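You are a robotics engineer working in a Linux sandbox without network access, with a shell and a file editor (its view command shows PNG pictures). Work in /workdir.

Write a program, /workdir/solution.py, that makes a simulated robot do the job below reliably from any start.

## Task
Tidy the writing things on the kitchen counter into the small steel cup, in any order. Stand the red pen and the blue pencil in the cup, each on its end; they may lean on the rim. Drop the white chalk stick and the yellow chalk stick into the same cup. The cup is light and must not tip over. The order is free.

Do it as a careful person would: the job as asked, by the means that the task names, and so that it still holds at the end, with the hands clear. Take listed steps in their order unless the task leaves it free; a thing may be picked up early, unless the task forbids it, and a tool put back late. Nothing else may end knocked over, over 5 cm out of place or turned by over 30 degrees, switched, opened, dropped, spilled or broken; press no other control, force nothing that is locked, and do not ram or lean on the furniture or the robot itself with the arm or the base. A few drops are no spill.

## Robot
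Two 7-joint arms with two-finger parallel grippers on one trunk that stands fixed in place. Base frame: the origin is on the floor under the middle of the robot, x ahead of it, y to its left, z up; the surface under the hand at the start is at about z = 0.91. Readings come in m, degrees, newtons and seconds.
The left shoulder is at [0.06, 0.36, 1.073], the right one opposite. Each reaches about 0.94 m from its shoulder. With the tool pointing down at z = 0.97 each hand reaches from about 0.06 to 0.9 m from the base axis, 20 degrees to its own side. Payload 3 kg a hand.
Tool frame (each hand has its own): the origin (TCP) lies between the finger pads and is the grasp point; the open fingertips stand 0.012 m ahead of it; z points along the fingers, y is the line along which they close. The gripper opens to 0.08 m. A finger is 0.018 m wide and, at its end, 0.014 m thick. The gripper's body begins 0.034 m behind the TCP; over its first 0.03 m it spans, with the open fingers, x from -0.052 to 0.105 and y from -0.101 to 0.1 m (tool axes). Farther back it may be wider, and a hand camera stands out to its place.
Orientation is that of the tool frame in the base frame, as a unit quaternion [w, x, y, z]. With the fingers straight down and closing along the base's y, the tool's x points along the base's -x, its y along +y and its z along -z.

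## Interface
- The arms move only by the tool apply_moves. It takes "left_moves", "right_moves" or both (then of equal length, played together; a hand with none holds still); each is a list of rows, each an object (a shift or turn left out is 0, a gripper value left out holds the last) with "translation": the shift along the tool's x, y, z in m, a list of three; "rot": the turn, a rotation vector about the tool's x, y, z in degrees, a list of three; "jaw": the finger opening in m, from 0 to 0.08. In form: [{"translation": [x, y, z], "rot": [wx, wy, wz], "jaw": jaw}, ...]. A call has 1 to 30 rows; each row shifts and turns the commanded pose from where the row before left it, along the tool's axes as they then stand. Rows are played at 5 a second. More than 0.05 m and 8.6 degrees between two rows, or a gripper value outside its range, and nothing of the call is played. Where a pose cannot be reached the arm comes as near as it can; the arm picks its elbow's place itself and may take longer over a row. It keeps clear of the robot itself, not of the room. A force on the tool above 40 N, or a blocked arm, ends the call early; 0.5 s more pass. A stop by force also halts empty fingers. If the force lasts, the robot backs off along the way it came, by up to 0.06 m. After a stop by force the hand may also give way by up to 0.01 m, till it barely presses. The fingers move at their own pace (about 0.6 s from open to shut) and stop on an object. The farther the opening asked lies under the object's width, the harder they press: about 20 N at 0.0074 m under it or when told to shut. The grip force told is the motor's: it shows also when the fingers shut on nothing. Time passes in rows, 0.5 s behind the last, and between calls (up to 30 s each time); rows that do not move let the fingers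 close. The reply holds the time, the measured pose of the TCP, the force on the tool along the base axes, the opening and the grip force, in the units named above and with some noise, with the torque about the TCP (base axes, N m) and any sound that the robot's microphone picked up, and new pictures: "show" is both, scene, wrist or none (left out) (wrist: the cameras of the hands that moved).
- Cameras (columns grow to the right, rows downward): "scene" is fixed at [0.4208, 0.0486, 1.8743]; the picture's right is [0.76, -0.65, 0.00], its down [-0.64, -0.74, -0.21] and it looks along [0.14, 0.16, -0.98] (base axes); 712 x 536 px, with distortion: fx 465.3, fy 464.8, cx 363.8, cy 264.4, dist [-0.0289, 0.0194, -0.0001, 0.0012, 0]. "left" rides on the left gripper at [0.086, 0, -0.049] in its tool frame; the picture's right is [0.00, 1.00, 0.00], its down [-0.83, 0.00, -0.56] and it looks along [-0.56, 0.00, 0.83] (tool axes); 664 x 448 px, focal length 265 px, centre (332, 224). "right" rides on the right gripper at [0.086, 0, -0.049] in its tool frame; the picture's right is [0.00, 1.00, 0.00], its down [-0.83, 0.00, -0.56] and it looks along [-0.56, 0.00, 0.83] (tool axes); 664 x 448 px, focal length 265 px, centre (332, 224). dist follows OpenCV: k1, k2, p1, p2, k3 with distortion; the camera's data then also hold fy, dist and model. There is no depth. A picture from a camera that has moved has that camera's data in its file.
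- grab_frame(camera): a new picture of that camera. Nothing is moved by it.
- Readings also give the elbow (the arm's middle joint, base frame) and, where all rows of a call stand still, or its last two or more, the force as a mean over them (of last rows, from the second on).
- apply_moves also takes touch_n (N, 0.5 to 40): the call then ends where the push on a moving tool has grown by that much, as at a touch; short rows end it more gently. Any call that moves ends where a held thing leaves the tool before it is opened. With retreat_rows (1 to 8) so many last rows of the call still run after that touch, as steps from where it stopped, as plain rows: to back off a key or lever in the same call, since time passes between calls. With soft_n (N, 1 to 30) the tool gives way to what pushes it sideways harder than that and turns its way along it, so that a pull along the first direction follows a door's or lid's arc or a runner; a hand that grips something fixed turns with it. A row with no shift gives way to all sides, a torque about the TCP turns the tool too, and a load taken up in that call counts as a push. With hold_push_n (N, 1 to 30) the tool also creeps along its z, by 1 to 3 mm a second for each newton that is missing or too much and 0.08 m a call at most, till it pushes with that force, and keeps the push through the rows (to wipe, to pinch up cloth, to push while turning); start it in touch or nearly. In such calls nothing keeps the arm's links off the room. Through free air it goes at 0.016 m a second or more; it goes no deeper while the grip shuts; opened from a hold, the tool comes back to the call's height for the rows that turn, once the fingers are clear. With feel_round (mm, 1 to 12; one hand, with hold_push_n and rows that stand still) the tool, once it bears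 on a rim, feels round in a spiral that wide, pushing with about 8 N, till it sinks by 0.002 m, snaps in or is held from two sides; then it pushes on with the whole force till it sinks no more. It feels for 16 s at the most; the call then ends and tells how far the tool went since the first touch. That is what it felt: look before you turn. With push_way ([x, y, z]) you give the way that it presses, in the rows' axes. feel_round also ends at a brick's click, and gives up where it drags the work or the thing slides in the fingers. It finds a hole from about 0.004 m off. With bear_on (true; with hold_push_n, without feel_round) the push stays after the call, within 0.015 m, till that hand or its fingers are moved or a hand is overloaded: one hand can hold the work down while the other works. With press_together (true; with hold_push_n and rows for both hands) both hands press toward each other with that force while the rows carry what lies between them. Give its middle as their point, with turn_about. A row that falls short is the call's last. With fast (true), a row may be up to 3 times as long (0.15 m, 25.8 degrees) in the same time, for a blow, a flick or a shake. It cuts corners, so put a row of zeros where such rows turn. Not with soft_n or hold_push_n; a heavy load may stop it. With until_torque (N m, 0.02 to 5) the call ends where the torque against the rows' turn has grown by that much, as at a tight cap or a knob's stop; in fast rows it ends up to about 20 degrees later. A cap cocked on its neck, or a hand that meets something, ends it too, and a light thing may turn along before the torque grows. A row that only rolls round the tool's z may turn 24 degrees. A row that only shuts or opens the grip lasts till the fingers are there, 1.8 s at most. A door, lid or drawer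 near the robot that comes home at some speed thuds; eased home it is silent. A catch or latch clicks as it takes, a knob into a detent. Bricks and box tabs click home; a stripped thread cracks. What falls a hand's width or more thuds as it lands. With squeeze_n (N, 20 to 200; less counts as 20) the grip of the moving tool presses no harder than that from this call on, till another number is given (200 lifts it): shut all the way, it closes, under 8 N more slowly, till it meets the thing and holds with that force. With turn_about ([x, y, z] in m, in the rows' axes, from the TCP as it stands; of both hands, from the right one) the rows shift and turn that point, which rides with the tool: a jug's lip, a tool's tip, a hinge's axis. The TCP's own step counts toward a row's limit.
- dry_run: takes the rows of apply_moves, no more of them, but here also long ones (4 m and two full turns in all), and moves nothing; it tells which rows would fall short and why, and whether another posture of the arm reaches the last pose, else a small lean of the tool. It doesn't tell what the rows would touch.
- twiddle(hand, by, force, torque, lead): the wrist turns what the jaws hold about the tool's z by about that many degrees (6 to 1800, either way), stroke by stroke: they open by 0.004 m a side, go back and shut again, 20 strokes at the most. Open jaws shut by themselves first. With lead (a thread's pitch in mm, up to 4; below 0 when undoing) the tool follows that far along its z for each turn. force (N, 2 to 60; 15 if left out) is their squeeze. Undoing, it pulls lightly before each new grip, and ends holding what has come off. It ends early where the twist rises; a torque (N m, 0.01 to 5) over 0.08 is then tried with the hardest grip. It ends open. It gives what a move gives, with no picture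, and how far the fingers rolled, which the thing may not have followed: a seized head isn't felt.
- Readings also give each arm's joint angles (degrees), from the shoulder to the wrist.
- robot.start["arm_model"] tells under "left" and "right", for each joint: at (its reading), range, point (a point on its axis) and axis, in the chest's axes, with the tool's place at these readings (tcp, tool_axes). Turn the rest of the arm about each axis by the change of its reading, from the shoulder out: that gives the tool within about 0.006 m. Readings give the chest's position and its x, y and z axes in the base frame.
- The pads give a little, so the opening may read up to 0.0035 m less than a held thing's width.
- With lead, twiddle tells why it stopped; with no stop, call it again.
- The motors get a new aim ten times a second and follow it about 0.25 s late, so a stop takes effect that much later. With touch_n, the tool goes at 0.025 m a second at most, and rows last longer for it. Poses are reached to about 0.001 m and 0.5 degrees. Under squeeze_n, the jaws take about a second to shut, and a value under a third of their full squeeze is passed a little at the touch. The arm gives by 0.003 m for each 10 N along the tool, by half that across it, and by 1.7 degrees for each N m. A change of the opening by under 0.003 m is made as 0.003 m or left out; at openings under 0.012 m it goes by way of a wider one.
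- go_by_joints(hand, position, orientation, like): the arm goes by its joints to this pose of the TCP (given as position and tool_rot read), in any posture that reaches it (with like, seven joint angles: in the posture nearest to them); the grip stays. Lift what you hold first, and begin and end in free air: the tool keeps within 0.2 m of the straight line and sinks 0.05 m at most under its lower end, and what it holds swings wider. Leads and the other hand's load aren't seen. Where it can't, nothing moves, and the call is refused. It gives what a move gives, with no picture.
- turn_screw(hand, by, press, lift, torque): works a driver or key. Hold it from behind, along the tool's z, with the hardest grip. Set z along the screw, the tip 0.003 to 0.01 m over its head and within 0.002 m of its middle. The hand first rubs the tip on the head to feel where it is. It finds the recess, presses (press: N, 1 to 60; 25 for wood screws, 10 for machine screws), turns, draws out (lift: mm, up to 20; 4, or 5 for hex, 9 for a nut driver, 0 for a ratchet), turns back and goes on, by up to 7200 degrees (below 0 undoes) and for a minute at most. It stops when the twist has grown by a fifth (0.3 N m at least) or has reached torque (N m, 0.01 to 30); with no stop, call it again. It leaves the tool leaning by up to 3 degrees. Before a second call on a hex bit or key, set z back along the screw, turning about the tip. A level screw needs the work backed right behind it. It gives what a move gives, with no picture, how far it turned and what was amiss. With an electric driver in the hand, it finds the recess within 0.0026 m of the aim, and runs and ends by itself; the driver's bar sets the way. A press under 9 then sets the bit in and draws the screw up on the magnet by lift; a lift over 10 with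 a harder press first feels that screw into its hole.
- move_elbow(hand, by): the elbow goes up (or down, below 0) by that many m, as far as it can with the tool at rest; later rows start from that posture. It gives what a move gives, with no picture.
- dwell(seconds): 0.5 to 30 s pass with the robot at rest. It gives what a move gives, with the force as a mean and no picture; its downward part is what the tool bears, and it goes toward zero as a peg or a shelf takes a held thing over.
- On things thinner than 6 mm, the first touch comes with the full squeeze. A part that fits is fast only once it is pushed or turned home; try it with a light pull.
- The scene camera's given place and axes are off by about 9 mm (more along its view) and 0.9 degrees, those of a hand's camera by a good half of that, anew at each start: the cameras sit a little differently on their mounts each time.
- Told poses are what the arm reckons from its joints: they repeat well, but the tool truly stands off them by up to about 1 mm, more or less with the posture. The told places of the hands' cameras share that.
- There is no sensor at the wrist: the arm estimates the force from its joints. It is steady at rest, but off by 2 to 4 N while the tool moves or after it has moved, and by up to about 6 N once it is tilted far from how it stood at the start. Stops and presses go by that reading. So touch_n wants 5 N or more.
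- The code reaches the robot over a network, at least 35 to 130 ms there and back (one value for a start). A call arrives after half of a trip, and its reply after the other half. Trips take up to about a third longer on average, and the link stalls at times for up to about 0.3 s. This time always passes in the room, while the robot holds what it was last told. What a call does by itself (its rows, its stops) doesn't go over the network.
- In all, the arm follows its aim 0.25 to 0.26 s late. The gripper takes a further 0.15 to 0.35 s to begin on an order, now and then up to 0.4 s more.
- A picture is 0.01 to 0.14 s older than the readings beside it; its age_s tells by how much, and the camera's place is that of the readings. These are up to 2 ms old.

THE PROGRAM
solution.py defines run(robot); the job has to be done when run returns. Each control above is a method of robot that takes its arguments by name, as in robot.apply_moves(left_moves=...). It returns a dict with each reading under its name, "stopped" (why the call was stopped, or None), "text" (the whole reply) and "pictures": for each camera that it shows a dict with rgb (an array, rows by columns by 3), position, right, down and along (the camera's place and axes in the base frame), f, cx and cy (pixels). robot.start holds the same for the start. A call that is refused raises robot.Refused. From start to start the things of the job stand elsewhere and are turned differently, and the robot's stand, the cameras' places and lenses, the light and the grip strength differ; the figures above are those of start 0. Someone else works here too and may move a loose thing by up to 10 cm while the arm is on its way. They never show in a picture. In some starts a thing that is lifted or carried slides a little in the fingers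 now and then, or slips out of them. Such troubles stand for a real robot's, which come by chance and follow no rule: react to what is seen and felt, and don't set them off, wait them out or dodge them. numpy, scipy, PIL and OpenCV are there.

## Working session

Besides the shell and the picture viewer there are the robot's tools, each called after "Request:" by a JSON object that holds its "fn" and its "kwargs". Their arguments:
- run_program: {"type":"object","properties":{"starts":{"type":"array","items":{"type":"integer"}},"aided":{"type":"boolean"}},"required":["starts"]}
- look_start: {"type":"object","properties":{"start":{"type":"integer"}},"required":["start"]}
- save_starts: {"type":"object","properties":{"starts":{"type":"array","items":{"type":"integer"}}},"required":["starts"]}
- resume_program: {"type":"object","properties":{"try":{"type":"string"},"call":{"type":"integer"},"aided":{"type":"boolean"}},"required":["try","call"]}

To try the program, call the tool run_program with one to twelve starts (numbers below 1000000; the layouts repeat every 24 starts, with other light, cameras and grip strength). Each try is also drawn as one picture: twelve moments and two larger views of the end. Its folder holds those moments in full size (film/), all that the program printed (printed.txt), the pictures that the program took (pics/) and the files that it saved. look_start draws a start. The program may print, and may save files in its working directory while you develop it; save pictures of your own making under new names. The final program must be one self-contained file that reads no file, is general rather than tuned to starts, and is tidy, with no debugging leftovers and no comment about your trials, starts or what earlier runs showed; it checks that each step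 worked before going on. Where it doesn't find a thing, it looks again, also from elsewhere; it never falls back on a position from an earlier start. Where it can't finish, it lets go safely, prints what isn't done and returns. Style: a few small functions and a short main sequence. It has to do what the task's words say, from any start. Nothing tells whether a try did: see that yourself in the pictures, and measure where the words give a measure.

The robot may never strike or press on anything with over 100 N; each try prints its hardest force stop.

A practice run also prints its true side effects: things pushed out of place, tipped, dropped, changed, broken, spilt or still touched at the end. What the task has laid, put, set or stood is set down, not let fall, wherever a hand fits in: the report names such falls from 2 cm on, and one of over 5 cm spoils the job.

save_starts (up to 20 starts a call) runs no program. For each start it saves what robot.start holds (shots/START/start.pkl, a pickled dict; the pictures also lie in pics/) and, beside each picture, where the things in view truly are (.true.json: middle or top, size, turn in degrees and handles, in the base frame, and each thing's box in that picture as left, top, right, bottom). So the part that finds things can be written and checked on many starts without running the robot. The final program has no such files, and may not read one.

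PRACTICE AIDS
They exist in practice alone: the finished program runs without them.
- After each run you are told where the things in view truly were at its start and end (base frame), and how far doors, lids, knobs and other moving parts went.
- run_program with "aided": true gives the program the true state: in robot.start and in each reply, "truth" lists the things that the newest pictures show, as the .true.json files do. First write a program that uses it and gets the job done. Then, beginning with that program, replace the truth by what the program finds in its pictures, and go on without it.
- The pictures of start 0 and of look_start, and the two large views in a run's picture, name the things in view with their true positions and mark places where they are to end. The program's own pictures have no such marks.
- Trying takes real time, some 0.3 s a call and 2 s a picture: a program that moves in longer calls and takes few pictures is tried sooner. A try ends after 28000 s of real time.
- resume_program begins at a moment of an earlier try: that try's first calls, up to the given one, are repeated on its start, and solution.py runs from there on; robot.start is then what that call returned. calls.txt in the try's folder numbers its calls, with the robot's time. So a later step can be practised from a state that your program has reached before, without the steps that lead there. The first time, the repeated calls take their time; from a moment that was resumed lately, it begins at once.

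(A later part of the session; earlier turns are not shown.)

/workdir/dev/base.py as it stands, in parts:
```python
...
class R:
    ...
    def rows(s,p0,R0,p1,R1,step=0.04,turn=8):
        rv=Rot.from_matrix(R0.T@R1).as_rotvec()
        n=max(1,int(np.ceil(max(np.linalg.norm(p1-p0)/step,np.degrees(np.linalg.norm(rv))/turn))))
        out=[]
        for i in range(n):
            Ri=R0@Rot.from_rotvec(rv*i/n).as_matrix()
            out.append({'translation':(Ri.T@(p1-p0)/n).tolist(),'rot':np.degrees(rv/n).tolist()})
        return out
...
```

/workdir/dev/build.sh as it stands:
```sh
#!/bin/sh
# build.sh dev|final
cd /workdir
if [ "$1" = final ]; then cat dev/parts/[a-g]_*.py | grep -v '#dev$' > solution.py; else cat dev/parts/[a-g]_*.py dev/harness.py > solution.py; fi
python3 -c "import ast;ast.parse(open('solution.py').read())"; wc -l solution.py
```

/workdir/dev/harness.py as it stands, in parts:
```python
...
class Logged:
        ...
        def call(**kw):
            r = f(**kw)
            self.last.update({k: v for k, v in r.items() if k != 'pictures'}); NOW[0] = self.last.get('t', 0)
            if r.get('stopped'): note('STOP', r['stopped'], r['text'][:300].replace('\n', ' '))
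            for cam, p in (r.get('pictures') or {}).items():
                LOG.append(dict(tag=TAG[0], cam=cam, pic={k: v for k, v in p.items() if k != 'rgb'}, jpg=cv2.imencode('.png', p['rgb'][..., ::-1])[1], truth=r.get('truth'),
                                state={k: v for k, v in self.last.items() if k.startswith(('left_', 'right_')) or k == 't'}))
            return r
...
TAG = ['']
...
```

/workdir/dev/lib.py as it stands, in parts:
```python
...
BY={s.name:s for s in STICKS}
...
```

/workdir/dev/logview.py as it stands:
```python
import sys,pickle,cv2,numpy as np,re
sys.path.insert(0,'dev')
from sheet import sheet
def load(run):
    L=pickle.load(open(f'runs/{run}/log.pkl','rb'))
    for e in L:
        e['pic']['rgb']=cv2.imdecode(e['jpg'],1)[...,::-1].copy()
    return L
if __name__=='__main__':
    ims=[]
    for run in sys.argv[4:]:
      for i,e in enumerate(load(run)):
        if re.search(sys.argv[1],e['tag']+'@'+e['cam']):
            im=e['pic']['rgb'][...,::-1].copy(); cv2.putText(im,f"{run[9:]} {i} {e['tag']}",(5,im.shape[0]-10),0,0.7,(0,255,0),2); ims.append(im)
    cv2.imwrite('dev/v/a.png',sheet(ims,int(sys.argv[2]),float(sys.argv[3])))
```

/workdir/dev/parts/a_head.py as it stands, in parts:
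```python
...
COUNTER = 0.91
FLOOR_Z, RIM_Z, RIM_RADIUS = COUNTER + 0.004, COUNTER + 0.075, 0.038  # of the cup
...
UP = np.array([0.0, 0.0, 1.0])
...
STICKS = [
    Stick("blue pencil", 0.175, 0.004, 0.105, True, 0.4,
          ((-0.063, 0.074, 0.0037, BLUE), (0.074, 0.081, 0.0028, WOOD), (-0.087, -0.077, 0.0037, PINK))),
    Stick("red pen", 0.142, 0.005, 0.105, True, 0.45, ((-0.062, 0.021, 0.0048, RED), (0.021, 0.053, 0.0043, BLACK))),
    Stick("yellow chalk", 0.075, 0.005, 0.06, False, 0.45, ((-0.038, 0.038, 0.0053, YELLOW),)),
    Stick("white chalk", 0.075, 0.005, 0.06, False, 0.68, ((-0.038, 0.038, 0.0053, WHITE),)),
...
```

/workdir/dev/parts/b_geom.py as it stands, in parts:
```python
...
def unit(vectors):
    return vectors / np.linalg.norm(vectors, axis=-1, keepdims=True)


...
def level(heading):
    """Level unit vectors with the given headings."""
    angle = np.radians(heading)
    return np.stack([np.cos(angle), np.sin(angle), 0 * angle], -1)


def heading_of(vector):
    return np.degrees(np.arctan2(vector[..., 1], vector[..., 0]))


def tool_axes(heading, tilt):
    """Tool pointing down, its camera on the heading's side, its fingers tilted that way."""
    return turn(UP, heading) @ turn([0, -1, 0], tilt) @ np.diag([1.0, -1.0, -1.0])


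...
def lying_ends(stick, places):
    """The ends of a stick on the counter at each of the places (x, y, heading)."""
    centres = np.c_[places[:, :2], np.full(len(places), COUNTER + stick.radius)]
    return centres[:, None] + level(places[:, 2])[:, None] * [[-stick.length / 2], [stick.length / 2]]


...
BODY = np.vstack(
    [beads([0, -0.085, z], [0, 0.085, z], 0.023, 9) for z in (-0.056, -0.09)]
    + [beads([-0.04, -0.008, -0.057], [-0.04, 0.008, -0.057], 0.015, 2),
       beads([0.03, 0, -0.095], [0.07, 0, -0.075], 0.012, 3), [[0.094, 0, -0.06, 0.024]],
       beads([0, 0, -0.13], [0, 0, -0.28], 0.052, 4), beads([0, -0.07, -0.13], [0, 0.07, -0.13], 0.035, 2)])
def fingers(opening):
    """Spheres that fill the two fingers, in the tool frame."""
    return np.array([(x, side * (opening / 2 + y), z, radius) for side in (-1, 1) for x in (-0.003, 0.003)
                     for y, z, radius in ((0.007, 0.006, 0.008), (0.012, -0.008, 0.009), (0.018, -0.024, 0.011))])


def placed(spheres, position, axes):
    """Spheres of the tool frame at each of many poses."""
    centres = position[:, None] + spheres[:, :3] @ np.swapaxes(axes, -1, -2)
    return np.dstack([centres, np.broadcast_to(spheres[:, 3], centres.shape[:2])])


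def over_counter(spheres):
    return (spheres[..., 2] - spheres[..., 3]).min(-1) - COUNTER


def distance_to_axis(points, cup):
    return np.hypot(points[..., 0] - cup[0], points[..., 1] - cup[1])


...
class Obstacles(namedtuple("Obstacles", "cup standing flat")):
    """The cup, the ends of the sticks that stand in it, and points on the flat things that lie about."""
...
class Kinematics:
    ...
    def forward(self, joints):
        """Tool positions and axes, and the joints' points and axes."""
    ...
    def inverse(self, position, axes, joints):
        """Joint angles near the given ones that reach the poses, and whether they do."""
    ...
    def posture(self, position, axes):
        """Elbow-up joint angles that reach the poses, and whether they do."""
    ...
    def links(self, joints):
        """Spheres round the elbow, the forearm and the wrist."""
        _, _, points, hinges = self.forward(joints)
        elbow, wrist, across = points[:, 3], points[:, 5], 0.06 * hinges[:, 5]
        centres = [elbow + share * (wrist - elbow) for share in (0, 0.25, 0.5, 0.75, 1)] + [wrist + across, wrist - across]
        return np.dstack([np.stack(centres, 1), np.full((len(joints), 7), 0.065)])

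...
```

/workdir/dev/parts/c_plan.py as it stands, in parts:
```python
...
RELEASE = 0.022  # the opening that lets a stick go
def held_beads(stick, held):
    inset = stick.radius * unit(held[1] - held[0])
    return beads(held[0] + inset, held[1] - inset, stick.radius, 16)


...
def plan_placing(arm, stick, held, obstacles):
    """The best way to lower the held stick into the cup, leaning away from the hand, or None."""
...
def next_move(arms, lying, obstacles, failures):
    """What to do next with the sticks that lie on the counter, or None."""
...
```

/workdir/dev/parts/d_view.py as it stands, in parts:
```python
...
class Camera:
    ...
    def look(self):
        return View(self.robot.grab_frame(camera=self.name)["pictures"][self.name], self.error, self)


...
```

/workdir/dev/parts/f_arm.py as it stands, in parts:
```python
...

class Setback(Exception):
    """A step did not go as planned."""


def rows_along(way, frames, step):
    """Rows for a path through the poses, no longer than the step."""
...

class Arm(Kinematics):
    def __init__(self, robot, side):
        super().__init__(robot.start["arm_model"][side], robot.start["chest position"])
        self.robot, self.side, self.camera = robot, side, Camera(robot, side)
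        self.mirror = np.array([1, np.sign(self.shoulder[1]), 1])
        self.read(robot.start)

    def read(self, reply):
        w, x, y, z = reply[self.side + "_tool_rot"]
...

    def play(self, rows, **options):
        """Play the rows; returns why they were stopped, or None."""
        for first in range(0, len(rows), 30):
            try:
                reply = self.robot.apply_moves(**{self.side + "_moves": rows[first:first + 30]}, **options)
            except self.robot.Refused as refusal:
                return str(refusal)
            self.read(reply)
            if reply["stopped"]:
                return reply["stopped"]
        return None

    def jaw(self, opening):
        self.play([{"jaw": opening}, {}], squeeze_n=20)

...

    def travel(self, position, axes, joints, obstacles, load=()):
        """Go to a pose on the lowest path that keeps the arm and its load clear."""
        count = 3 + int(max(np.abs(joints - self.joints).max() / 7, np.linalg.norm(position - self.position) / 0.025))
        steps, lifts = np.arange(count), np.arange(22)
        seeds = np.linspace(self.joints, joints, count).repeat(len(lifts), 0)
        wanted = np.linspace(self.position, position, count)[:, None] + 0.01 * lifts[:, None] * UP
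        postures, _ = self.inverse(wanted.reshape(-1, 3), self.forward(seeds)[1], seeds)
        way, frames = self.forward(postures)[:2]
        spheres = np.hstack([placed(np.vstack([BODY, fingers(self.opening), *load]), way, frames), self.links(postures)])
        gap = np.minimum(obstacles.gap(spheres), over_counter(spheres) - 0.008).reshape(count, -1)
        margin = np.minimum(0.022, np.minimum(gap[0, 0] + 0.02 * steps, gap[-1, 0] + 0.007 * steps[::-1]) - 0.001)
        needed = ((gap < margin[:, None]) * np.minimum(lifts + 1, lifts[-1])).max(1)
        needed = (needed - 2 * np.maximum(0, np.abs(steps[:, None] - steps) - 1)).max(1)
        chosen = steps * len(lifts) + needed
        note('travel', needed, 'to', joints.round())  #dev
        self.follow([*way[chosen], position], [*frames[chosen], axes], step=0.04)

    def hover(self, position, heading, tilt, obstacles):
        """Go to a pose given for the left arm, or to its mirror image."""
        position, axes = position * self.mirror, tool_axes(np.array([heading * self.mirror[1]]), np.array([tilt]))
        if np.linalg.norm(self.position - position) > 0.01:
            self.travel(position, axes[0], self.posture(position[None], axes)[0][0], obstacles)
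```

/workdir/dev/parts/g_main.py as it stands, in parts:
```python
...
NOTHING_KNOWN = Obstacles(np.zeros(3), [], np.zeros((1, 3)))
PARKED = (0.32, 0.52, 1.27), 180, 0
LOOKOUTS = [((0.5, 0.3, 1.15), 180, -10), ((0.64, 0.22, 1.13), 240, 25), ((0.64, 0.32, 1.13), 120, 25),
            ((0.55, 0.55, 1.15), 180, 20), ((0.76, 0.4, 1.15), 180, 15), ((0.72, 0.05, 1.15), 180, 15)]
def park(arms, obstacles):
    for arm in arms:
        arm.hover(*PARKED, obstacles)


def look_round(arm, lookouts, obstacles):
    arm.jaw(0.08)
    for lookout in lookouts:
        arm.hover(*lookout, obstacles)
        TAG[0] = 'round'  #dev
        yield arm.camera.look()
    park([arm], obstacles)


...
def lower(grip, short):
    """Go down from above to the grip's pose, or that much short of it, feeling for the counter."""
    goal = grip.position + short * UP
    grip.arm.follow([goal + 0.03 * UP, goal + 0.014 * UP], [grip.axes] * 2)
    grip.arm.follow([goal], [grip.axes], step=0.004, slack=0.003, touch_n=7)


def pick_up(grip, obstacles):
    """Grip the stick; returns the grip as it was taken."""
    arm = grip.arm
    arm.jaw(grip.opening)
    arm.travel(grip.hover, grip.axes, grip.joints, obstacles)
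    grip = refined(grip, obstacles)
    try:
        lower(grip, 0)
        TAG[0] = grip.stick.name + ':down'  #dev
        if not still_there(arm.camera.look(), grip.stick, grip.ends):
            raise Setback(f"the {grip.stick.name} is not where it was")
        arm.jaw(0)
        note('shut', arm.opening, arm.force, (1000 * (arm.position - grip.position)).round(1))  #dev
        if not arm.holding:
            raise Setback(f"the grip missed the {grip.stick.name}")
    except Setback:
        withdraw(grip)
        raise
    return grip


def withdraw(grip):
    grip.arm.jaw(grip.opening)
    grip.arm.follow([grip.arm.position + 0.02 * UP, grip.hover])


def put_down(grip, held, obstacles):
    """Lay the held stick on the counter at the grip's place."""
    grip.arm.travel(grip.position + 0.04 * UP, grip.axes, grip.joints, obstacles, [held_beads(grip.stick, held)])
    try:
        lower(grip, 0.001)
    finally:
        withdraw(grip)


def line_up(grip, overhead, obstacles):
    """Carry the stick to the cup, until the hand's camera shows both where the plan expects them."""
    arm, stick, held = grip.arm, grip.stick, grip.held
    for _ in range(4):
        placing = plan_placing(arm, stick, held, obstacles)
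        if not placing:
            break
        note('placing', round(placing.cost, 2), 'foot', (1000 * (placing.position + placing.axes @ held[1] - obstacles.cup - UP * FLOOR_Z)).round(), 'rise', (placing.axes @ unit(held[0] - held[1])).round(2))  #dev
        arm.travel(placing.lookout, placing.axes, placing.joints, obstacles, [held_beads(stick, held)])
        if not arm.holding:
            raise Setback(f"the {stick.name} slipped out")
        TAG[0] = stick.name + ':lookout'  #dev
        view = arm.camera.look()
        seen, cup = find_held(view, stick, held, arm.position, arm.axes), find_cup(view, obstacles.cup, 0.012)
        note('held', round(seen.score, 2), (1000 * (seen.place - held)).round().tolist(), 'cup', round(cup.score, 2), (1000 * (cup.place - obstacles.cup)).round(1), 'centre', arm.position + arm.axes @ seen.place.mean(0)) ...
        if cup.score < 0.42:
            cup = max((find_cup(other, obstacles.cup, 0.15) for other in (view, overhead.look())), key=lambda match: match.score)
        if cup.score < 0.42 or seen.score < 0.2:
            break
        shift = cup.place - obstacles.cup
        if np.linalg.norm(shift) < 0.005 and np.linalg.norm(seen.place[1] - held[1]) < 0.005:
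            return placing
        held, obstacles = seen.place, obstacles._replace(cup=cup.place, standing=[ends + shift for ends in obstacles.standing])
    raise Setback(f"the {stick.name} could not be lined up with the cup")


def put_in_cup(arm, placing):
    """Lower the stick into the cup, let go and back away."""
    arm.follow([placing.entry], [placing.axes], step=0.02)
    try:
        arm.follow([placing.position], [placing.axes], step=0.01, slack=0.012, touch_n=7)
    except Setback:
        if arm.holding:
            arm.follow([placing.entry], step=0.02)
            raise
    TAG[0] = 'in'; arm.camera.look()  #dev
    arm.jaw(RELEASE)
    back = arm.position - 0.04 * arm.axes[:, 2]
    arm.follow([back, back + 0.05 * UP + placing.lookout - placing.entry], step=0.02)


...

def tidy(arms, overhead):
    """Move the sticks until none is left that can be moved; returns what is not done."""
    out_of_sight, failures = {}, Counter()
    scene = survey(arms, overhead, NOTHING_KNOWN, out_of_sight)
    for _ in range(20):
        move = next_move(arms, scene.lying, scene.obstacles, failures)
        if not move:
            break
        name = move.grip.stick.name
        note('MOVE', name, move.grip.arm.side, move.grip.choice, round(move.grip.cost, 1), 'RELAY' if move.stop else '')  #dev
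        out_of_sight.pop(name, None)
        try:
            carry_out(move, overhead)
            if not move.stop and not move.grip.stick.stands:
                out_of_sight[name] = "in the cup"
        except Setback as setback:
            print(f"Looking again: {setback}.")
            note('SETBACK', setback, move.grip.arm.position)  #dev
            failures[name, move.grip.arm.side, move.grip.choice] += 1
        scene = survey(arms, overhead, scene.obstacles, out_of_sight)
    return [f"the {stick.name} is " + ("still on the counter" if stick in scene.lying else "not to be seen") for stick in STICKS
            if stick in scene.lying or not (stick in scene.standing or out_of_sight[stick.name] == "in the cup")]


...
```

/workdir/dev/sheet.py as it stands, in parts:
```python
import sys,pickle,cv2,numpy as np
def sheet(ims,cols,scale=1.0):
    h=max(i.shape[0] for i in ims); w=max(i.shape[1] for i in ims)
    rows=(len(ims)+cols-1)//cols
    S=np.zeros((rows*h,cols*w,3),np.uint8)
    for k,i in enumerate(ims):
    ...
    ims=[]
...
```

```bash
cd /workdir; python3 - <<'E'
import re
p='dev/parts/f_arm.py'; s=open(p).read()
a=s.index('    def travel(self'); b=s.index('    def hover(self')
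s=s[:a]+'''    def travel(self, position, axes, joints, obstacles, load=()):
        """Go to a pose on the lowest path that is within reach and keeps the arm and its load clear."""
        count = 3 + int(max(np.abs(joints - self.joints).max() / 7, np.linalg.norm(position - self.position) / 0.025))
        lifts = 0.01 * np.arange(22)
        seeds = np.linspace(self.joints, joints, count).repeat(len(lifts), 0)
        way = (np.linspace(self.position, position, count)[:, None] + lifts[:, None] * UP).reshape(-1, 3)
        frames = self.forward(seeds)[1]
        postures, reached = self.inverse(way, frames, seeds)
        spheres = np.hstack([placed(np.vstack([BODY, fingers(self.opening), *load]), way, frames), self.links(postures)])
        gap = np.where(reached, np.minimum(obstacles.gap(spheres), over_counter(spheres) - 0.008), -1)
        gap[0] = max(gap[0], 0)  # the arm is there already
        chosen = cheapest_path(np.maximum(0, 0.022 - gap).reshape(count, -1) ** 2 + 1e-5 * lifts)
        note('travel', chosen % 22, 'gap', round(1000 * gap[chosen].min()), 'to', joints.round())  #dev
        if gap[chosen].min() < -0.003:
            raise Setback(f"the {self.side} arm has no clear way")
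        self.follow([*way[chosen], position], [*frames[chosen], axes], step=0.04)

'''+s[b:]
s=s.replace('''class Arm(Kinematics):''','''def cheapest_path(cost):
    """Flat indices of the cheapest cells, one in each row, from and to column 0 and at most two columns apart."""
    columns = np.arange(cost.shape[1])
    total, origins = np.cumsum(cost[0]), []
    for row in cost[1:]:
        options = np.where(np.abs(columns[:, None] - columns) <= 2, total, np.inf)
        total = options.min(1) + row
        origins.append(options.argmin(1))
    path = [np.argmin(total + np.cumsum(cost[-1]) - cost[-1])]
    for origin in reversed(origins):
        path.insert(0, origin[path[0]])
    return len(columns) * np.arange(len(cost)) + path


class Arm(Kinematics):''')
open(p,'w').write(s)
E
cat > dev/t_trav.py <<'E'
exec(open('dev/lib.py').read())
d=pickle.load(open('shots/0/start.pkl','rb')); L=pickle.load(open('dev/layouts.pkl','rb'))
class R: start=d
key={'blue pencil':'pencil','red pen':'pen','white chalk':'white chalk','yellow chalk':'yellow chalk'}
def flat(E): return np.vstack([np.linspace(*e,40) for e in E]+[np.zeros((1,3))])
OUT=[]
def note(*a):
    if a[0]=='travel': OUT.append(f'{a[1].max()}/{a[3]}')
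def follow(self,way,frames=None,**k):
    frames=[self.axes]*len(way) if frames is None else frames
    for p,f in zip(way,frames):
        j,ok=self.inverse(np.array(p)[None],np.array(f)[None],self.joints); self.joints=j[0]
        if not ok[0]: OUT.append('UNREACH')
    self.position,self.axes=np.array(way[-1]),frames[-1]
Arm.follow=follow
rng=np.random.default_rng(int(sys.argv[1])); J=float(sys.argv[2])
for s in map(int,sys.argv[3:]) if sys.argv[3:] else range(24):
    arms=[Arm(R,'left'),Arm(R,'right')]; park(arms,NOTHING_KNOWN); OUT.clear()
    lay=L[s]; cup=np.r_[lay['cup'][0],0]; standing=[]; t=time.time()
    lying={st:lying_ends(st,np.array([[*lay[key[st.name]][0],lay[key[st.name]][1]]])+J*rng.uniform(-1,1,3)*[.07,.07,180])[0] for st in STICKS}
    for k in range(8):
        if not lying: break
        mv=next_move(arms,lying,Obstacles(cup,standing,flat(lying.values())),Counter())
        if not mv: OUT.append('NONE'+str([(st.name[0],round(distance_to_axis(np.linspace(*e,9),cup).min(),3)) for st,e in lying.items()])); break
        g=mv.grip; st=BY[g.stick.name]; OUT.append(f'| {st.name[0]}{g.arm.side[0]}'); arm=g.arm
        try:
            arm.opening=g.opening; arm.travel(g.hover,g.axes,g.joints,mv.obstacles); arm.follow([g.position,g.position+.03*UP]); arm.opening=.01
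            if mv.stop:
                arm.travel(mv.stop.position+.03*UP,mv.stop.axes,mv.stop.joints,mv.obstacles,[held_beads(st,g.held)]); arm.follow([mv.stop.hover]); OUT.append('RELAY')
                lying[st]=mv.stop.ends; park(arms,mv.obstacles); continue
            del lying[st]
            pl=plan_placing(g.arm,st,g.held,mv.obstacles); u=pl.axes@unit(g.held[0]-g.held[1]); f=pl.position+pl.axes@g.held[1]
            arm.travel(pl.lookout,pl.axes,pl.joints,mv.obstacles,[held_beads(st,g.held)])
            back=pl.position-.04*pl.axes[:,2]; arm.follow([pl.entry,pl.position,back,back+.05*UP+pl.lookout-pl.entry]); arm.opening=RELEASE
            park(arms,mv.obstacles)
        except Setback as e: OUT.append('SETBACK'); break
        if st.stands:
            a=level(heading_of(u)); sd=np.cross(UP,a); o=sd*np.clip((f-cup)@sd,-.008,.008); f=cup-0.033*a+o; f[2]=FLOOR_Z+.003; r=cup+a*0.033+o+UP*RIM_Z; standing=standing+[np.array([f,f+unit(r-f)*st.length])]
    print(s,*OUT,flush=True)
E
export OMP_NUM_THREADS=1 OPENBLAS_NUM_THREADS=1
(python3 dev/t_trav.py 0 0 $(seq 0 11) > /tmp/a.txt 2>&1 &  python3 dev/t_trav.py 0 0 $(seq 12 23) > /tmp/b.txt 2>&1; wait); cat /tmp/a.txt /tmp/b.txt
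```

```text
0 | bl 0/93 1/22 0/110 | rl 0/89 1/22 0/110 | yr 0/93 0/22 0/123 | wl 0/93 1/22 0/126
1 | br 0/93 1/22 0/110 | rr 0/67 2/17 0/105 | yr 0/93 0/22 0/118 | wr 0/73 1/22 0/118
2 | br 0/93 1/22 0/110 | rl 0/93 9/22 0/118 | yl 0/48 7/22 0/124 | wl 0/93 0/22 0/124
3 | br 0/93 1/22 0/111 | rl 0/62 2/22 0/98 | yl 0/93 1/22 0/126 | wl 0/77 0/22 0/126
4 | br 0/93 0/22 0/114 | rl 0/93 1/22 0/109 | yr 0/93 1/22 0/106 | wl 0/93 0/22 0/117
5 | br 0/93 1/22 0/110 | rl 0/63 4/22 0/111 | yl 0/93 UNREACH UNREACH UNREACH UNREACH UNREACH UNREACH 3/-1000 SETBACK
6 | bl 0/89 1/22 0/110 | rl 0/93 0/22 0/111 | yl 0/93 UNREACH UNREACH UNREACH UNREACH 14/-1000 SETBACK
7 | br 0/93 1/22 0/104 | rl 1/23 7/22 0/101 | yl 0/91 3/22 0/125 | wl 0/82 6/22 0/125
8 | br 0/93 1/22 0/116 | rl 0/93 1/22 0/111 | yr 0/93 0/22 0/123 | wr 0/93 0/22 0/123
9 | br 0/93 0/22 0/114 | rl 0/93 1/22 0/110 | yr 0/93 3/22 0/112 | wr 0/93 0/22 0/112
10 | br 0/93 1/22 0/112 | rl 0/93 5/22 0/113 | yr 0/93 0/22 0/117 | wl 0/93 1/22 0/114
11 | br 0/93 1/22 0/110 | rl 0/93 1/22 0/105 | yr 0/93 0/22 0/116 | wl 0/93 0/22 0/111
12 | br 0/93 1/22 0/110 | rl 0/93 1/22 0/111 | yl 0/93 0/22 0/125 | wr 0/93 5/22 0/123
13 | br 0/93 1/22 0/107 | rl 0/93 1/22 0/111 | yr 0/93 0/22 0/124 | wl 0/93 0/22 0/120
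14 | br 0/93 2/22 0/110 | rl 2/24 11/22 0/101 | yr 0/69 1/22 0/126 | wl 0/93 5/22 0/124
15 | br 0/93 1/22 0/110 | rl 0/93 1/22 0/108 | yl 0/77 0/22 0/115 | wl 0/93 0/22 0/115
16 | br 0/93 1/22 0/110 | rr 0/93 1/22 0/114 | yr 0/93 1/22 0/126 | wr 0/93 4/22 0/126
17 | wl 0/54 3/22 RELAY 0/93 | br 0/93 1/22 0/113 | rl 0/50 5/22 0/110 | yr 0/93 0/22 0/115 | wr 0/93 1/22 0/115
18 | bl 0/93 1/22 0/107 | rr 0/93 3/22 0/110 | yl 0/93 0/22 0/114 | wl 0/93 0/22 0/114
19 | br 0/93 1/22 0/111 | rr 0/93 1/22 UNREACH 0/107 | yr 0/93 UNREACH UNREACH 2/-1000 SETBACK
20 | br 0/93 0/22 0/109 | rl 0/70 0/22 0/112 | yl 0/93 1/22 0/125 | wr 0/89 0/22 0/124
21 | br 0/93 0/22 0/114 | rr 0/93 1/22 0/110 | yl 0/93 0/22 0/114 | wl 0/93 0/22 0/114
22 | br 0/85 2/22 0/110 | rl 0/93 1/22 0/111 | yl 0/79 5/22 0/126 | wl 0/86 6/22 0/126
23 | br 0/93 1/22 UNREACH 0/106 | rr 0/93 0/22 0/114 | yr 0/93 0/22 0/125 | wr 0/79 0/22 0/124
```

```bash
cd /workdir; sed -e 's/if not ok\[0\]: OUT.append(.UNREACH.)/print("   ",np.round(p,2).tolist(),j[0].round(),ok[0])/' -e "s/if a\[0\]=='travel': .*/print(*a)/" dev/t_trav.py > /tmp/t.py; python3 /tmp/t.py 0 0 5 | tail -42; python3 -c "
import pickle;d=pickle.load(open('shots/0/start.pkl','rb'));print(d['arm_model']['left']['range'])"
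```

```text
    [0.37, 0.45, 1.24] [ 58. -64. -36. 128. -39. 109.  36.] True
    [0.36, 0.47, 1.25] [ 57. -66. -36. 127. -39. 111.  32.] True
    [0.35, 0.48, 1.26] [ 56. -69. -35. 126. -39. 114.  29.] True
    [0.33, 0.5, 1.26] [ 56. -71. -35. 125. -39. 117.  25.] True
    [0.32, 0.52, 1.27] [ 55. -72. -35. 123. -39. 119.  22.] True
    [0.32, 0.52, 1.27] [ 54. -72. -35. 123. -38. 119.  21.] True
travel [0 0 0 0 0 0 0 0 0 0 0 0 0 0 0 0 0 0 0 0 0 0 0 0 0 0 0 0 0 0] gap 93 to [ 64.  19. -21. 109. -43.  41. -89.]
    [0.32, 0.52, 1.27] [ 54. -72. -35. 123. -38. 119.  21.] True
    [0.33, 0.5, 1.26] [ 56. -72. -34. 126. -39. 116.  20.] True
    [0.34, 0.48, 1.25] [ 57. -72. -34. 129. -40. 114.  19.] True
    [0.35, 0.46, 1.24] [ 59. -72. -33. 132. -41. 112.  18.] True
    [0.36, 0.44, 1.24] [ 61. -72. -33. 134. -43. 110.  16.] True
    [0.37, 0.42, 1.23] [ 63. -71. -33. 136. -44. 108.  15.] True
    [0.37, 0.4, 1.22] [ 66. -70. -33. 137. -46. 106.  13.] True
    [0.38, 0.38, 1.21] [ 68. -68. -34. 139. -48. 104.  12.] True
    [0.39, 0.36, 1.2] [ 71. -67. -34. 140. -49. 102.  10.] True
    [0.4, 0.34, 1.19] [ 74. -65. -35. 141. -51. 100.   8.] True
    [0.41, 0.32, 1.19] [ 76. -63. -36. 141. -53.  98.   6.] True
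    [0.42, 0.3, 1.18] [ 79. -60. -38. 141. -55.  96.   3.] True
    [0.43, 0.28, 1.17] [ 82. -58. -39. 141. -57.  94.   1.] True
    [0.44, 0.26, 1.16] [ 85. -55. -41. 141. -59.  92.  -2.] True
    [0.45, 0.24, 1.15] [ 88. -52. -43. 140. -61.  90.  -5.] True
    [0.46, 0.22, 1.14] [ 91. -49. -45. 139. -62.  88.  -8.] True
    [0.47, 0.2, 1.14] [ 94. -46. -48. 138. -64.  86. -12.] True
    [0.48, 0.18, 1.13] [ 97. -43. -50. 137. -65.  84. -15.] True
    [0.48, 0.16, 1.12] [101. -39. -53. 136. -66.  81. -19.] True
    [0.49, 0.14, 1.11] [105. -36. -57. 134. -67.  79. -24.] True
    [0.5, 0.12, 1.1] [109. -32. -61. 132. -68.  76. -28.] True
    [0.51, 0.1, 1.09] [114. -29. -65. 130. -68.  73. -33.] True
    [0.52, 0.08, 1.08] [119. -25. -71. 128. -67.  70. -38.] True
    [0.53, 0.06, 1.08] [126. -21. -78. 126. -67.  66. -44.] True
    [0.54, 0.04, 1.07] [136. -18. -88. 123. -66.  63. -49.] True
    [0.55, 0.02, 1.06] [146. -24. -95. 120. -71.  66. -53.] True
    [0.56, -0.0, 1.05] [151. -34. -96. 116. -79.  73. -57.] True
    [0.57, -0.02, 1.04] [152. -46. -93. 113. -89.  82. -62.] False
    [0.58, -0.04, 1.03] [152. -55. -92. 110. -96.  88. -68.] False
    [0.59, -0.06, 1.03] [ 152.  -62.  -90.  108. -101.   91.  -75.] False
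    [0.59, -0.06, 1.03] [ 152.  -63.  -90.  108. -102.   92.  -75.] False
    [0.59, -0.07, 0.93] [ 152.  -79.  -92.  109. -118.   96.  -73.] False
    [0.59, -0.07, 0.96] [ 152.  -76.  -91.  108. -114.   96.  -74.] False
travel [0 0 0 0 0 0 0 0 0 0 0 0 2 3 3 3 2 2 2 2 2 1 1 0] gap -1000 to [  6.   4.  12. 124.  34.  21. -50.]
5 | br | rl | yl SETBACK
[[-164.0, 164.0], [-99.0, 99.0], [-164.0, 164.0], [6.0, 174.0], [-164.0, 164.0], [-33.0, 179.0], [-209.0, 119.0]]
```

```bash
cd /workdir; python3 - <<'E'
p='dev/parts/f_arm.py'; s=open(p).read()
a=s.index('    def hover(self')
s=s[:a]+'''    def mirrored(self, position, heading, tilt):
        """Position, axes and joint angles of a pose given for the left arm."""
        position, axes = position * self.mirror, tool_axes(np.array([heading * self.mirror[1]]), np.array([tilt]))
        return position, axes[0], self.posture(position[None], axes)[0][0]

    def park(self, obstacles):
        """Get out of the overhead camera's view, and undo the elbow's drift."""
        position, axes, joints = self.mirrored(*PARKED)
        if np.linalg.norm(self.position - position) > 0.01:
            try:
                self.travel(position, axes, joints, obstacles)
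            except Setback:
                self.follow([np.r_[self.position[:2], max(self.position[2], RIM_Z + 0.17)]], slack=0.03)
        if np.abs(self.joints - joints).max() > 25:
            x, y, z, w = Rotation.from_matrix(axes).as_quat()
            note('posture', self.joints.round())  #dev
            self.call("go_by_joints", hand=self.side, position=position.tolist(), orientation=[w, x, y, z], like=joints.tolist())
            note('posture now', self.joints.round(), self.position)  #dev
'''
old=s[s.index('    def play(self'):s.index('    def jaw(self')]
new='''    def call(self, control, **arguments):
        """Use one of the robot's controls; returns why it was stopped or refused, or None."""
        try:
            reply = getattr(self.robot, control)(**arguments)
        except self.robot.Refused as refusal:
            note('REFUSED', refusal)  #dev
            return str(refusal)
        self.read(reply)
        return reply["stopped"]

    def play(self, rows, **options):
        for first in range(0, len(rows), 30):
            if stopped := self.call("apply_moves", **{self.side + "_moves": rows[first:first + 30]}, **options):
                return stopped
        return None

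'''
s=s.replace(old,new)
s=s.replace('''class Setback(Exception):''','''PARKED = (0.32, 0.52, 1.27), 180, 0  # position, heading and tilt of the left hand


class Setback(Exception):''').replace('motion\n\nPARKED','motion\n\nPARKED')
open(p,'w').write(s)

p='dev/parts/g_main.py'; s=open(p).read()
s=s.replace('PARKED = (0.32, 0.52, 1.27), 180, 0\n','')
s=s.replace('''        arm.hover(*PARKED, obstacles)''','''        arm.park(obstacles)''')
s=s.replace('''        arm.hover(*lookout, obstacles)''','''        arm.travel(*arm.mirrored(*lookout), obstacles)''')
s=s.replace('''    park([arm], obstacles)''','''    arm.park(obstacles)''')
s=s.replace('''            raise Setback(f"the grip missed the {grip.stick.name}")
    except''','''            raise Setback(f"the grip missed the {grip.stick.name}")
        arm.follow([arm.position + 0.025 * UP], step=0.013)
    except''')
old=s[s.index('def put_down'):s.index('def line_up')]
new='''def put_down(grip, held, obstacles):
    """Lay the held stick on the counter at the grip's place."""
    grip.arm.travel(grip.position + 0.03 * UP, grip.axes, grip.joints, obstacles, [held_beads(grip.stick, held)])
    try:
        lower(grip, 0.001)
    finally:
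        withdraw(grip)


def let_go(arm):
    """The last resort: feel straight down until the stick or the hand touches, and open."""
    start = arm.position
    arm.play(rows_along([start, np.r_[start[:2], COUNTER]], [arm.axes] * 2, 0.01), touch_n=6)
    arm.jaw(RELEASE)
    arm.follow([start])


'''
s=s.replace(old,new)
old=s[s.index('def put_in_cup'):s.index('def tidy')]
new='''def put_in_cup(arm, stick, placing):
    """Lower the stick into the cup, let go and back away."""
    arm.follow([placing.entry], [placing.axes], step=0.02)
    try:
        arm.follow([placing.position], [placing.axes], step=0.01, slack=0.012, touch_n=7)
    except Setback:
        if arm.holding:
            arm.follow([placing.entry], step=0.02)
            raise
    TAG[0] = 'in'; arm.camera.look()  #dev
    slipped = not arm.holding
    arm.jaw(RELEASE)
    back = arm.position - 0.04 * arm.axes[:, 2]
    arm.follow([back, back + 0.05 * UP + placing.lookout - placing.entry], step=0.02)
    if slipped:
        raise Setback(f"the {stick.name} slipped out over the cup")


def carry_out(move, overhead):
    """Pick the stick up and take it to the cup or to its stop; it is laid back where that fails."""
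    grip = pick_up(move.grip, move.obstacles)
    try:
        if move.stop:
            put_down(move.stop, grip.held, move.obstacles)
        else:
            put_in_cup(grip.arm, grip.stick, line_up(grip, overhead, move.obstacles))
    finally:
        if grip.arm.holding:
            put_down(grip, grip.held, move.obstacles)


'''
s=s.replace(old,new)
s=s.replace('''            failures[name, move.grip.arm.side, move.grip.choice] += 1
''','''            failures[name, move.grip.arm.side, move.grip.choice] += 1
            if move.grip.arm.holding:
                let_go(move.grip.arm)
''')
open(p,'w').write(s)
p='dev/t_trav.py'; s=open(p).read()
s=s.replace("Arm.follow=follow","Arm.follow=follow\ndef call(self,c,**k): self.joints=np.array(k['like']); return None\nArm.call=call")
open(p,'w').write(s)
E
export OMP_NUM_THREADS=1 OPENBLAS_NUM_THREADS=1
(python3 dev/t_trav.py 0 0 5 6 19 23 > /tmp/a.txt 2>&1; python3 dev/t_trav.py 1 1 $(seq 0 9) >> /tmp/a.txt 2>&1 ) &  python3 dev/t_trav.py 2 1 $(seq 10 23) > /tmp/b.txt 2>&1; wait; cat /tmp/a.txt /tmp/b.txt
```

```text
5 | br 0/93 1/22 0/110 | rl 0/63 4/22 0/111 | yl 0/93 3/22 0/126 | wl 0/93 1/22 0/126
6 | bl 0/89 1/22 0/110 | rl 0/93 0/22 0/111 | yl 0/93 3/22 0/126 | wr 0/93 1/22 0/125
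19 | br 0/93 1/22 0/111 | rr 0/93 1/22 0/107 | yr 0/93 0/22 0/121 | wl 0/93 0/22 RELAY 0/93 | wr 0/93 0/22 0/121
23 | br 0/93 1/22 0/106 | rr 0/93 0/22 0/114 | yr 0/93 0/22 0/125 | wr 0/79 1/22 0/124
0 | bl 0/93 1/22 0/110 | rl 0/93 4/22 0/113 | yr 0/93 0/22 0/111 | wl 0/93 0/22 0/116
1 | br 0/93 2/22 0/110 | rr 0/93 1/22 0/105 | yr 0/93 0/22 0/118 | wr 0/70 2/22 0/118
2 | bl 0/93 5/22 0/107 | rl 0/81 11/22 0/114 | yr 0/74 2/22 0/121 | wl 0/93 0/22 0/115
3 | br 0/93 1/22 0/111 | rl 0/93 1/22 0/98 | yr 0/93 0/22 0/125 | wr 0/93 1/22 0/125
4 | br 0/93 0/22 0/114 | rr 0/93 3/22 0/110 | yr 0/93 1/22 0/109 | wl 0/93 1/22 0/114
5 | br 0/93 1/22 0/110 | rr 0/93 5/22 0/114 | yr 0/93 1/22 0/123 | wl 0/93 1/22 0/126
6 | bl 0/93 2/22 0/110 | rl 0/93 0/22 0/111 | yl 0/93 0/22 0/120 | wl 0/93 0/22 0/126
7 | br 0/93 1/22 0/104 | rl 1/25 13/6 0/104 | yr 0/93 0/22 0/126 | wl 0/41 7/11 0/125
8 | bl 0/93 4/22 0/114 | rr 0/93 4/22 0/108 | yr 0/93 0/22 0/117 | wr 0/93 0/22 0/115
9 | br 0/93 0/22 0/114 | rl 0/93 1/22 0/110 | yr 0/93 1/22 0/112 | wr 0/93 0/22 0/112
10 | br 0/93 1/22 0/112 | rl 0/93 2/22 0/113 | yr 0/93 0/22 0/117 | wr 0/83 1/22 0/117
11 | br 0/93 1/22 0/110 | rl 0/93 1/22 0/105 | yr 0/93 0/22 0/116 | wl 0/93 0/22 0/111
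12 | br 0/93 1/22 0/110 | rr 0/93 1/22 0/111 | yr 0/93 0/22 0/126 | wr 0/68 6/18 0/126
13 | br 0/93 2/22 0/110 | rr 0/93 2/22 0/113 | yr 0/93 0/22 0/113 | wl 0/93 0/22 0/112
14 | br 0/93 2/22 0/110 | rl 0/74 10/22 0/104 | yr 0/93 4/22 0/126 | wr 0/42 7/19 0/126
15 | br 0/93 1/22 0/110 | rl 0/93 1/22 0/111 | yl 0/93 0/22 0/125 | wl 0/93 0/22 0/123
16 | br 0/93 1/22 0/110 | rr 0/93 1/22 0/116 | yr 0/93 0/22 0/117 | wr 0/93 3/22 0/92
17 | wl 0/34 6/-6 SETBACK
18 | br 0/78 1/22 0/110 | rl 0/93 1/22 0/105 | yr 0/93 0/22 0/117 | wl 0/93 0/22 0/112
19 | br 0/93 1/22 0/111 | rr 0/93 1/22 0/114 | yr 0/93 1/22 0/116 | wl 0/93 0/22 RELAY 0/93 | wr 0/93 0/22 0/121
20 | br 0/93 0/22 0/109 | rl 0/78 3/22 0/105 | yr 0/93 0/22 0/124 | wr 0/93 0/22 0/124
21 | br 0/93 0/22 0/114 | rr 0/93 1/22 0/110 | yl 0/93 0/22 0/114 | wl 0/93 0/22 0/114
22 | bl 0/89 1/22 0/110 | rl 0/93 1/22 0/111 | yr 0/93 2/22 0/124 | wl 0/82 6/22 0/126
23 | br 0/93 2/22 0/113 | rr 0/93 1/22 0/110 | yr 0/93 0/22 0/114 | wr 0/93 4/22 0/114
```

```bash
cd /workdir; python3 - <<'E'
p='dev/parts/f_arm.py'; s=open(p).read()
s=s.replace("        gap[0] = max(gap[0], 0)  # the arm is there already\n","")
s=s.replace("if gap[chosen].min() < -0.003:","if gap[chosen].min() < np.clip(gap[0], -0.02, 0) - 0.003:")
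open(p,'w').write(s)
E
dev/build.sh dev
```

```text
944 solution.py
```

Request:
{"fn": "run_program", "kwargs": {"starts": [17,1,2,4,6,7,9,13,14,19], "aided": true}}

```text
start 17: the program ran to its end; ended at 290 s after 125 calls; force stops 0; side effects: none; picture: runs/008_start17/film.png
truly, at the start (base frame, m): pen middle [0.635, 0.066, 0.915], turned -5.0 degrees; grinder cup top [0.542, 0.198, 0.914], turned -88.0 degrees; pencil middle [0.452, -0.213, 0.914], turned 119.0 degrees; chalk stick middle [0.627, 0.244, 0.915], turned 10.0 degrees; grounds cup middle [0.542, 0.198, 0.948], turned -88.0 degrees; chalk stick middle [0.458, -0.081, 0.915], turned -35.0 degrees; teaspoon middle [0.597, -0.3, 0.914], turned -90.0 degrees
truly, at the end (base frame, m): pen middle [0.559, 0.197, 0.97], turned 26.0 degrees; grinder cup top [0.542, 0.198, 0.914], turned -88.0 degrees; pencil middle [0.563, 0.21, 0.98], turned -156.0 degrees; chalk stick middle [0.535, 0.212, 0.946], turned 67.0 degrees; grounds cup middle [0.542, 0.198, 0.948], turned -88.0 degrees; chalk stick middle [0.545, 0.207, 0.947], turned -6.0 degrees
Looking again: the red pen slipped out.
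The pen, the pencil and both chalk sticks are in the cup.

start 1: the program ran to its end; ended at 284 s after 118 calls; force stops 0; side effects: none; picture: runs/008_start1/film.png
truly, at the start (base frame, m): pen middle [0.495, -0.205, 0.915], turned 26.0 degrees; grinder cup top [0.5, -0.027, 0.914], turned -77.0 degrees; pencil middle [0.619, -0.379, 0.914], turned 164.0 degrees; chalk stick middle [0.626, -0.108, 0.915], turned -131.0 degrees; grounds cup middle [0.5, -0.027, 0.948], turned -77.0 degrees; chalk stick middle [0.429, -0.315, 0.915], turned 84.0 degrees; teaspoon middle [0.65, -0.451, 0.914], turned -90.0 degrees
truly, at the end (base frame, m): pen middle [0.509, -0.035, 0.969], turned 178.0 degrees; grinder cup top [0.496, -0.029, 0.914], turned -79.0 degrees; pencil middle [0.52, -0.028, 0.979], turned 178.0 degrees; chalk stick middle [0.49, -0.014, 0.946], turned 138.0 degrees; grounds cup middle [0.496, -0.029, 0.948], turned -79.0 degrees; chalk stick middle [0.48, -0.023, 0.945], turned 145.0 degrees
truly, parts that move: kitchen towel drawer slides from 0 (shut) to 413 (open) mm: -0 at the start, -0 to -0 on the way, -0 at the end; silverware drawer slides from 0 (shut) to 413 (open) mm: 0 at the start, 0 to 0 on the way, 0 at the end
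Looking again: the yellow chalk slipped out.
Looking again: the right arm stopped short: stopped in row 8 (right hand): the held thing left the tool; the commanded pose is now the measured one.
The pen, the pencil and both chalk sticks are in the cup.

start 2: the program ran to its end; ended at 217 s after 95 calls; force stops 0; side effects: none; picture: runs/008_start2/film.png
truly, at the start (base frame, m): pen middle [0.817, 0.393, 0.915], turned -45.0 degrees; grinder cup top [0.621, 0.233, 0.914], turned 144.0 degrees; pencil middle [0.525, -0.031, 0.914], turned 53.0 degrees; chalk stick middle [0.614, 0.5, 0.915], turned -110.0 degrees; grounds cup middle [0.621, 0.233, 0.948], turned 144.0 degrees; chalk stick middle [0.803, 0.13, 0.915], turned -167.0 degrees; teaspoon middle [0.7, -0.054, 0.914], turned -90.0 degrees
truly, at the end (base frame, m): pen middle [0.638, 0.235, 0.969], turned -138.0 degrees; grinder cup top [0.622, 0.233, 0.914], turned 144.0 degrees; pencil middle [0.64, 0.251, 0.981], turned 41.0 degrees; chalk stick middle [0.618, 0.223, 0.956], turned 166.0 degrees; grounds cup middle [0.622, 0.233, 0.948], turned 144.0 degrees; chalk stick middle [0.62, 0.24, 0.94], turned -118.0 degrees
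truly, parts that move: kitchen towel drawer slides from 0 (shut) to 413 (open) mm: -0 at the start, -0 to -0 on the way, -0 at the end; silverware drawer slides from 0 (shut) to 413 (open) mm: 0 at the start, 0 to 0 on the way, 0 at the end
The pen, the pencil and both chalk sticks are in the cup.

start 4: the program ran to its end; ended at 269 s after 112 calls; force stops 0; side effects: none; picture: runs/008_start4/film.png
truly, at the start (base frame, m): pen middle [0.665, 0.2, 0.915], turned 65.0 degrees; grinder cup top [0.847, 0.008, 0.914], turned -127.0 degrees; pencil middle [0.64, -0.233, 0.914], turned -129.0 degrees; chalk stick middle [0.627, -0.076, 0.915], turned 108.0 degrees; grounds cup middle [0.847, 0.008, 0.948], turned -127.0 degrees; chalk stick middle [0.79, -0.194, 0.915], turned -45.0 degrees
truly, at the end (base frame, m): pen middle [0.861, 0.006, 0.97], turned 9.0 degrees; grinder cup top [0.848, 0.008, 0.914], turned -127.0 degrees; pencil middle [0.873, 0.016, 0.98], turned -173.0 degrees; chalk stick middle [0.851, -0.002, 0.943], turned -125.0 degrees; grounds cup middle [0.848, 0.008, 0.948], turned -127.0 degrees; chalk stick middle [0.851, 0.023, 0.948], turned 96.0 degrees
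truly, parts that move: kitchen towel drawer slides from 0 (shut) to 413 (open) mm: -0 at the start, -0 to -0 on the way, -0 at the end; silverware drawer slides from 0 (shut) to 413 (open) mm: 0 at the start, 0 to 0 on the way, 0 at the end
Looking again: the yellow chalk is not where it was.
The pen, the pencil and both chalk sticks are in the cup.

start 6: the program ran to its end; ended at 251 s after 103 calls; force stops 0; side effects: none; picture: runs/008_start6/film.png
truly, at the start (base frame, m): pen middle [0.625, 0.379, 0.915], turned -64.0 degrees; grinder cup top [0.742, -0.022, 0.914], turned -174.0 degrees; pencil middle [0.568, 0.058, 0.914], turned 3.0 degrees; chalk stick middle [0.51, 0.155, 0.915], turned 57.0 degrees; grounds cup middle [0.742, -0.022, 0.948], turned -174.0 degrees; chalk stick middle [0.78, 0.121, 0.915], turned -154.0 degrees; teaspoon middle [0.65, -0.12, 0.914], turned -90.0 degrees
truly, at the end (base frame, m): pen middle [0.758, -0.029, 0.971], turned 9.0 degrees; grinder cup top [0.742, -0.022, 0.914], turned -174.0 degrees; pencil middle [0.768, -0.019, 0.98], turned 8.0 degrees; chalk stick middle [0.734, -0.015, 0.966], turned 42.0 degrees; grounds cup middle [0.742, -0.022, 0.948], turned -174.0 degrees; chalk stick middle [0.736, -0.015, 0.949], turned 42.0 degrees
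Looking again: the blue pencil is not where it was.
The pen, the pencil and both chalk sticks are in the cup.

start 7: the program ran to its end; ended at 228 s after 97 calls; force stops 0; side effects: none; picture: runs/008_start7/film.png
truly, at the start (base frame, m): pen middle [0.725, 0.297, 0.915], turned -157.0 degrees; grinder cup top [0.555, 0.327, 0.914], turned 88.0 degrees; pencil middle [0.737, 0.0, 0.914], turned 174.0 degrees; chalk stick middle [0.615, 0.428, 0.915], turned 16.0 degrees; grounds cup middle [0.555, 0.327, 0.948], turned 88.0 degrees; chalk stick middle [0.58, 0.176, 0.915], turned 124.0 degrees; teaspoon middle [0.7, -0.113, 0.914], turned -90.0 degrees
truly, at the end (base frame, m): pen middle [0.569, 0.337, 0.969], turned 179.0 degrees; grinder cup top [0.555, 0.327, 0.914], turned 89.0 degrees; pencil middle [0.581, 0.327, 0.981], turned 0.0 degrees; chalk stick middle [0.553, 0.315, 0.948], turned -66.0 degrees; grounds cup middle [0.555, 0.327, 0.948], turned 89.0 degrees; chalk stick middle [0.566, 0.314, 0.949], turned -63.0 degrees
truly, parts that move: kitchen towel drawer slides from 0 (shut) to 413 (open) mm: -0 at the start, -0 to -0 on the way, -0 at the end; silverware drawer slides from 0 (shut) to 413 (open) mm: 0 at the start, 0 to 0 on the way, 0 at the end
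The pen, the pencil and both chalk sticks are in the cup.

start 9: the program ran to its end; ended at 243 s after 106 calls; force stops 0; side effects: none; picture: runs/008_start9/film.png
truly, at the start (base frame, m): pen middle [0.535, 0.267, 0.915], turned 27.0 degrees; grinder cup top [0.793, 0.099, 0.914], turned 174.0 degrees; pencil middle [0.61, -0.118, 0.914], turned -15.0 degrees; chalk stick middle [0.526, 0.014, 0.915], turned -143.0 degrees; grounds cup middle [0.793, 0.099, 0.948], turned 174.0 degrees; chalk stick middle [0.803, -0.082, 0.915], turned 174.0 degrees; teaspoon middle [0.731, -0.25, 0.914], turned -90.0 degrees
truly, at the end (base frame, m): pen middle [0.807, 0.102, 0.97], turned 19.0 degrees; grinder cup top [0.794, 0.099, 0.914], turned 174.0 degrees; pencil middle [0.817, 0.114, 0.981], turned 18.0 degrees; chalk stick middle [0.799, 0.088, 0.953], turned 95.0 degrees; grounds cup middle [0.794, 0.099, 0.948], turned 174.0 degrees; chalk stick middle [0.798, 0.096, 0.94], turned -39.0 degrees
Looking again: the red pen is not where it was.
The pen, the pencil and both chalk sticks are in the cup.

start 13: the program ran to its end; ended at 222 s after 96 calls; force stops 0; side effects: none; picture: runs/008_start13/film.png
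truly, at the start (base frame, m): pen middle [0.726, 0.07, 0.915], turned 64.0 degrees; grinder cup top [0.764, -0.171, 0.914], turned 103.0 degrees; pencil middle [0.711, -0.561, 0.914], turned 155.0 degrees; chalk stick middle [0.55, 0.115, 0.915], turned 118.0 degrees; grounds cup middle [0.764, -0.171, 0.948], turned 103.0 degrees; chalk stick middle [0.598, -0.072, 0.915], turned -179.0 degrees; teaspoon middle [0.7, -0.45, 0.914], turned -90.0 degrees
truly, at the end (base frame, m): pen middle [0.778, -0.176, 0.969], turned -21.0 degrees; grinder cup top [0.764, -0.171, 0.914], turned 103.0 degrees; pencil middle [0.792, -0.173, 0.981], turned -23.0 degrees; chalk stick middle [0.765, -0.188, 0.951], turned 80.0 degrees; grounds cup middle [0.764, -0.171, 0.948], turned 103.0 degrees; chalk stick middle [0.746, -0.169, 0.947], turned 138.0 degrees
truly, parts that move: kitchen towel drawer slides from 0 (shut) to 413 (open) mm: -0 at the start, -0 to -0 on the way, -0 at the end; silverware drawer slides from 0 (shut) to 413 (open) mm: 0 at the start, 0 to 0 on the way, 0 at the end
The pen, the pencil and both chalk sticks are in the cup.

start 14: the program ran to its end; ended at 228 s after 97 calls; force stops 0; side effects: none; picture: runs/008_start14/film.png
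truly, at the start (base frame, m): pen middle [0.692, 0.145, 0.915], turned -28.0 degrees; grinder cup top [0.533, 0.14, 0.914], turned -54.0 degrees; pencil middle [0.674, -0.166, 0.914], turned -107.0 degrees; chalk stick middle [0.541, 0.278, 0.915], turned -1.0 degrees; grounds cup middle [0.533, 0.14, 0.948], turned -54.0 degrees; chalk stick middle [0.431, 0.097, 0.915], turned -130.0 degrees
truly, at the end (base frame, m): pen middle [0.549, 0.149, 0.968], turned 4.0 degrees; grinder cup top [0.533, 0.14, 0.914], turned -54.0 degrees; pencil middle [0.558, 0.141, 0.98], turned -174.0 degrees; chalk stick middle [0.534, 0.126, 0.949], turned -77.0 degrees; grounds cup middle [0.533, 0.14, 0.948], turned -54.0 degrees; chalk stick middle [0.544, 0.128, 0.949], turned -76.0 degrees
truly, parts that move: kitchen towel drawer slides from 0 (shut) to 413 (open) mm: -0 at the start, -0 to -0 on the way, -0 at the end; silverware drawer slides from 0 (shut) to 413 (open) mm: 0 at the start, 0 to 0 on the way, 0 at the end
The pen, the pencil and both chalk sticks are in the cup.

start 19: the program ran to its end; ended at 231 s after 97 calls; force stops 0; side effects: none; picture: runs/008_start19/film.png
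truly, at the start (base frame, m): pen middle [0.707, -0.019, 0.915], turned -175.0 degrees; grinder cup top [0.903, -0.212, 0.914], turned -150.0 degrees; pencil middle [0.659, -0.368, 0.914], turned -167.0 degrees; chalk stick middle [0.933, 0.055, 0.915], turned -56.0 degrees; grounds cup middle [0.903, -0.212, 0.948], turned -150.0 degrees; chalk stick middle [0.743, 0.039, 0.915], turned -64.0 degrees; teaspoon middle [0.817, -0.3, 0.914], turned -90.0 degrees
truly, at the end (base frame, m): pen middle [0.916, -0.22, 0.971], turned -4.0 degrees; grinder cup top [0.903, -0.212, 0.914], turned -150.0 degrees; pencil middle [0.928, -0.213, 0.979], turned 174.0 degrees; chalk stick middle [0.973, 0.05, 0.915], turned -71.0 degrees; grounds cup middle [0.903, -0.212, 0.948], turned -150.0 degrees; chalk stick middle [0.916, -0.2, 0.95], turned 80.0 degrees
truly, parts that move: kitchen towel drawer slides from 0 (shut) to 413 (open) mm: -0 at the start, -0 to -0 on the way, -0 at the end; silverware drawer slides from 0 (shut) to 413 (open) mm: 0 at the start, 0 to 0 on the way, 0 at the end
Looking again: the grip missed the white chalk.
Not done: the white chalk is still on the counter.
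```

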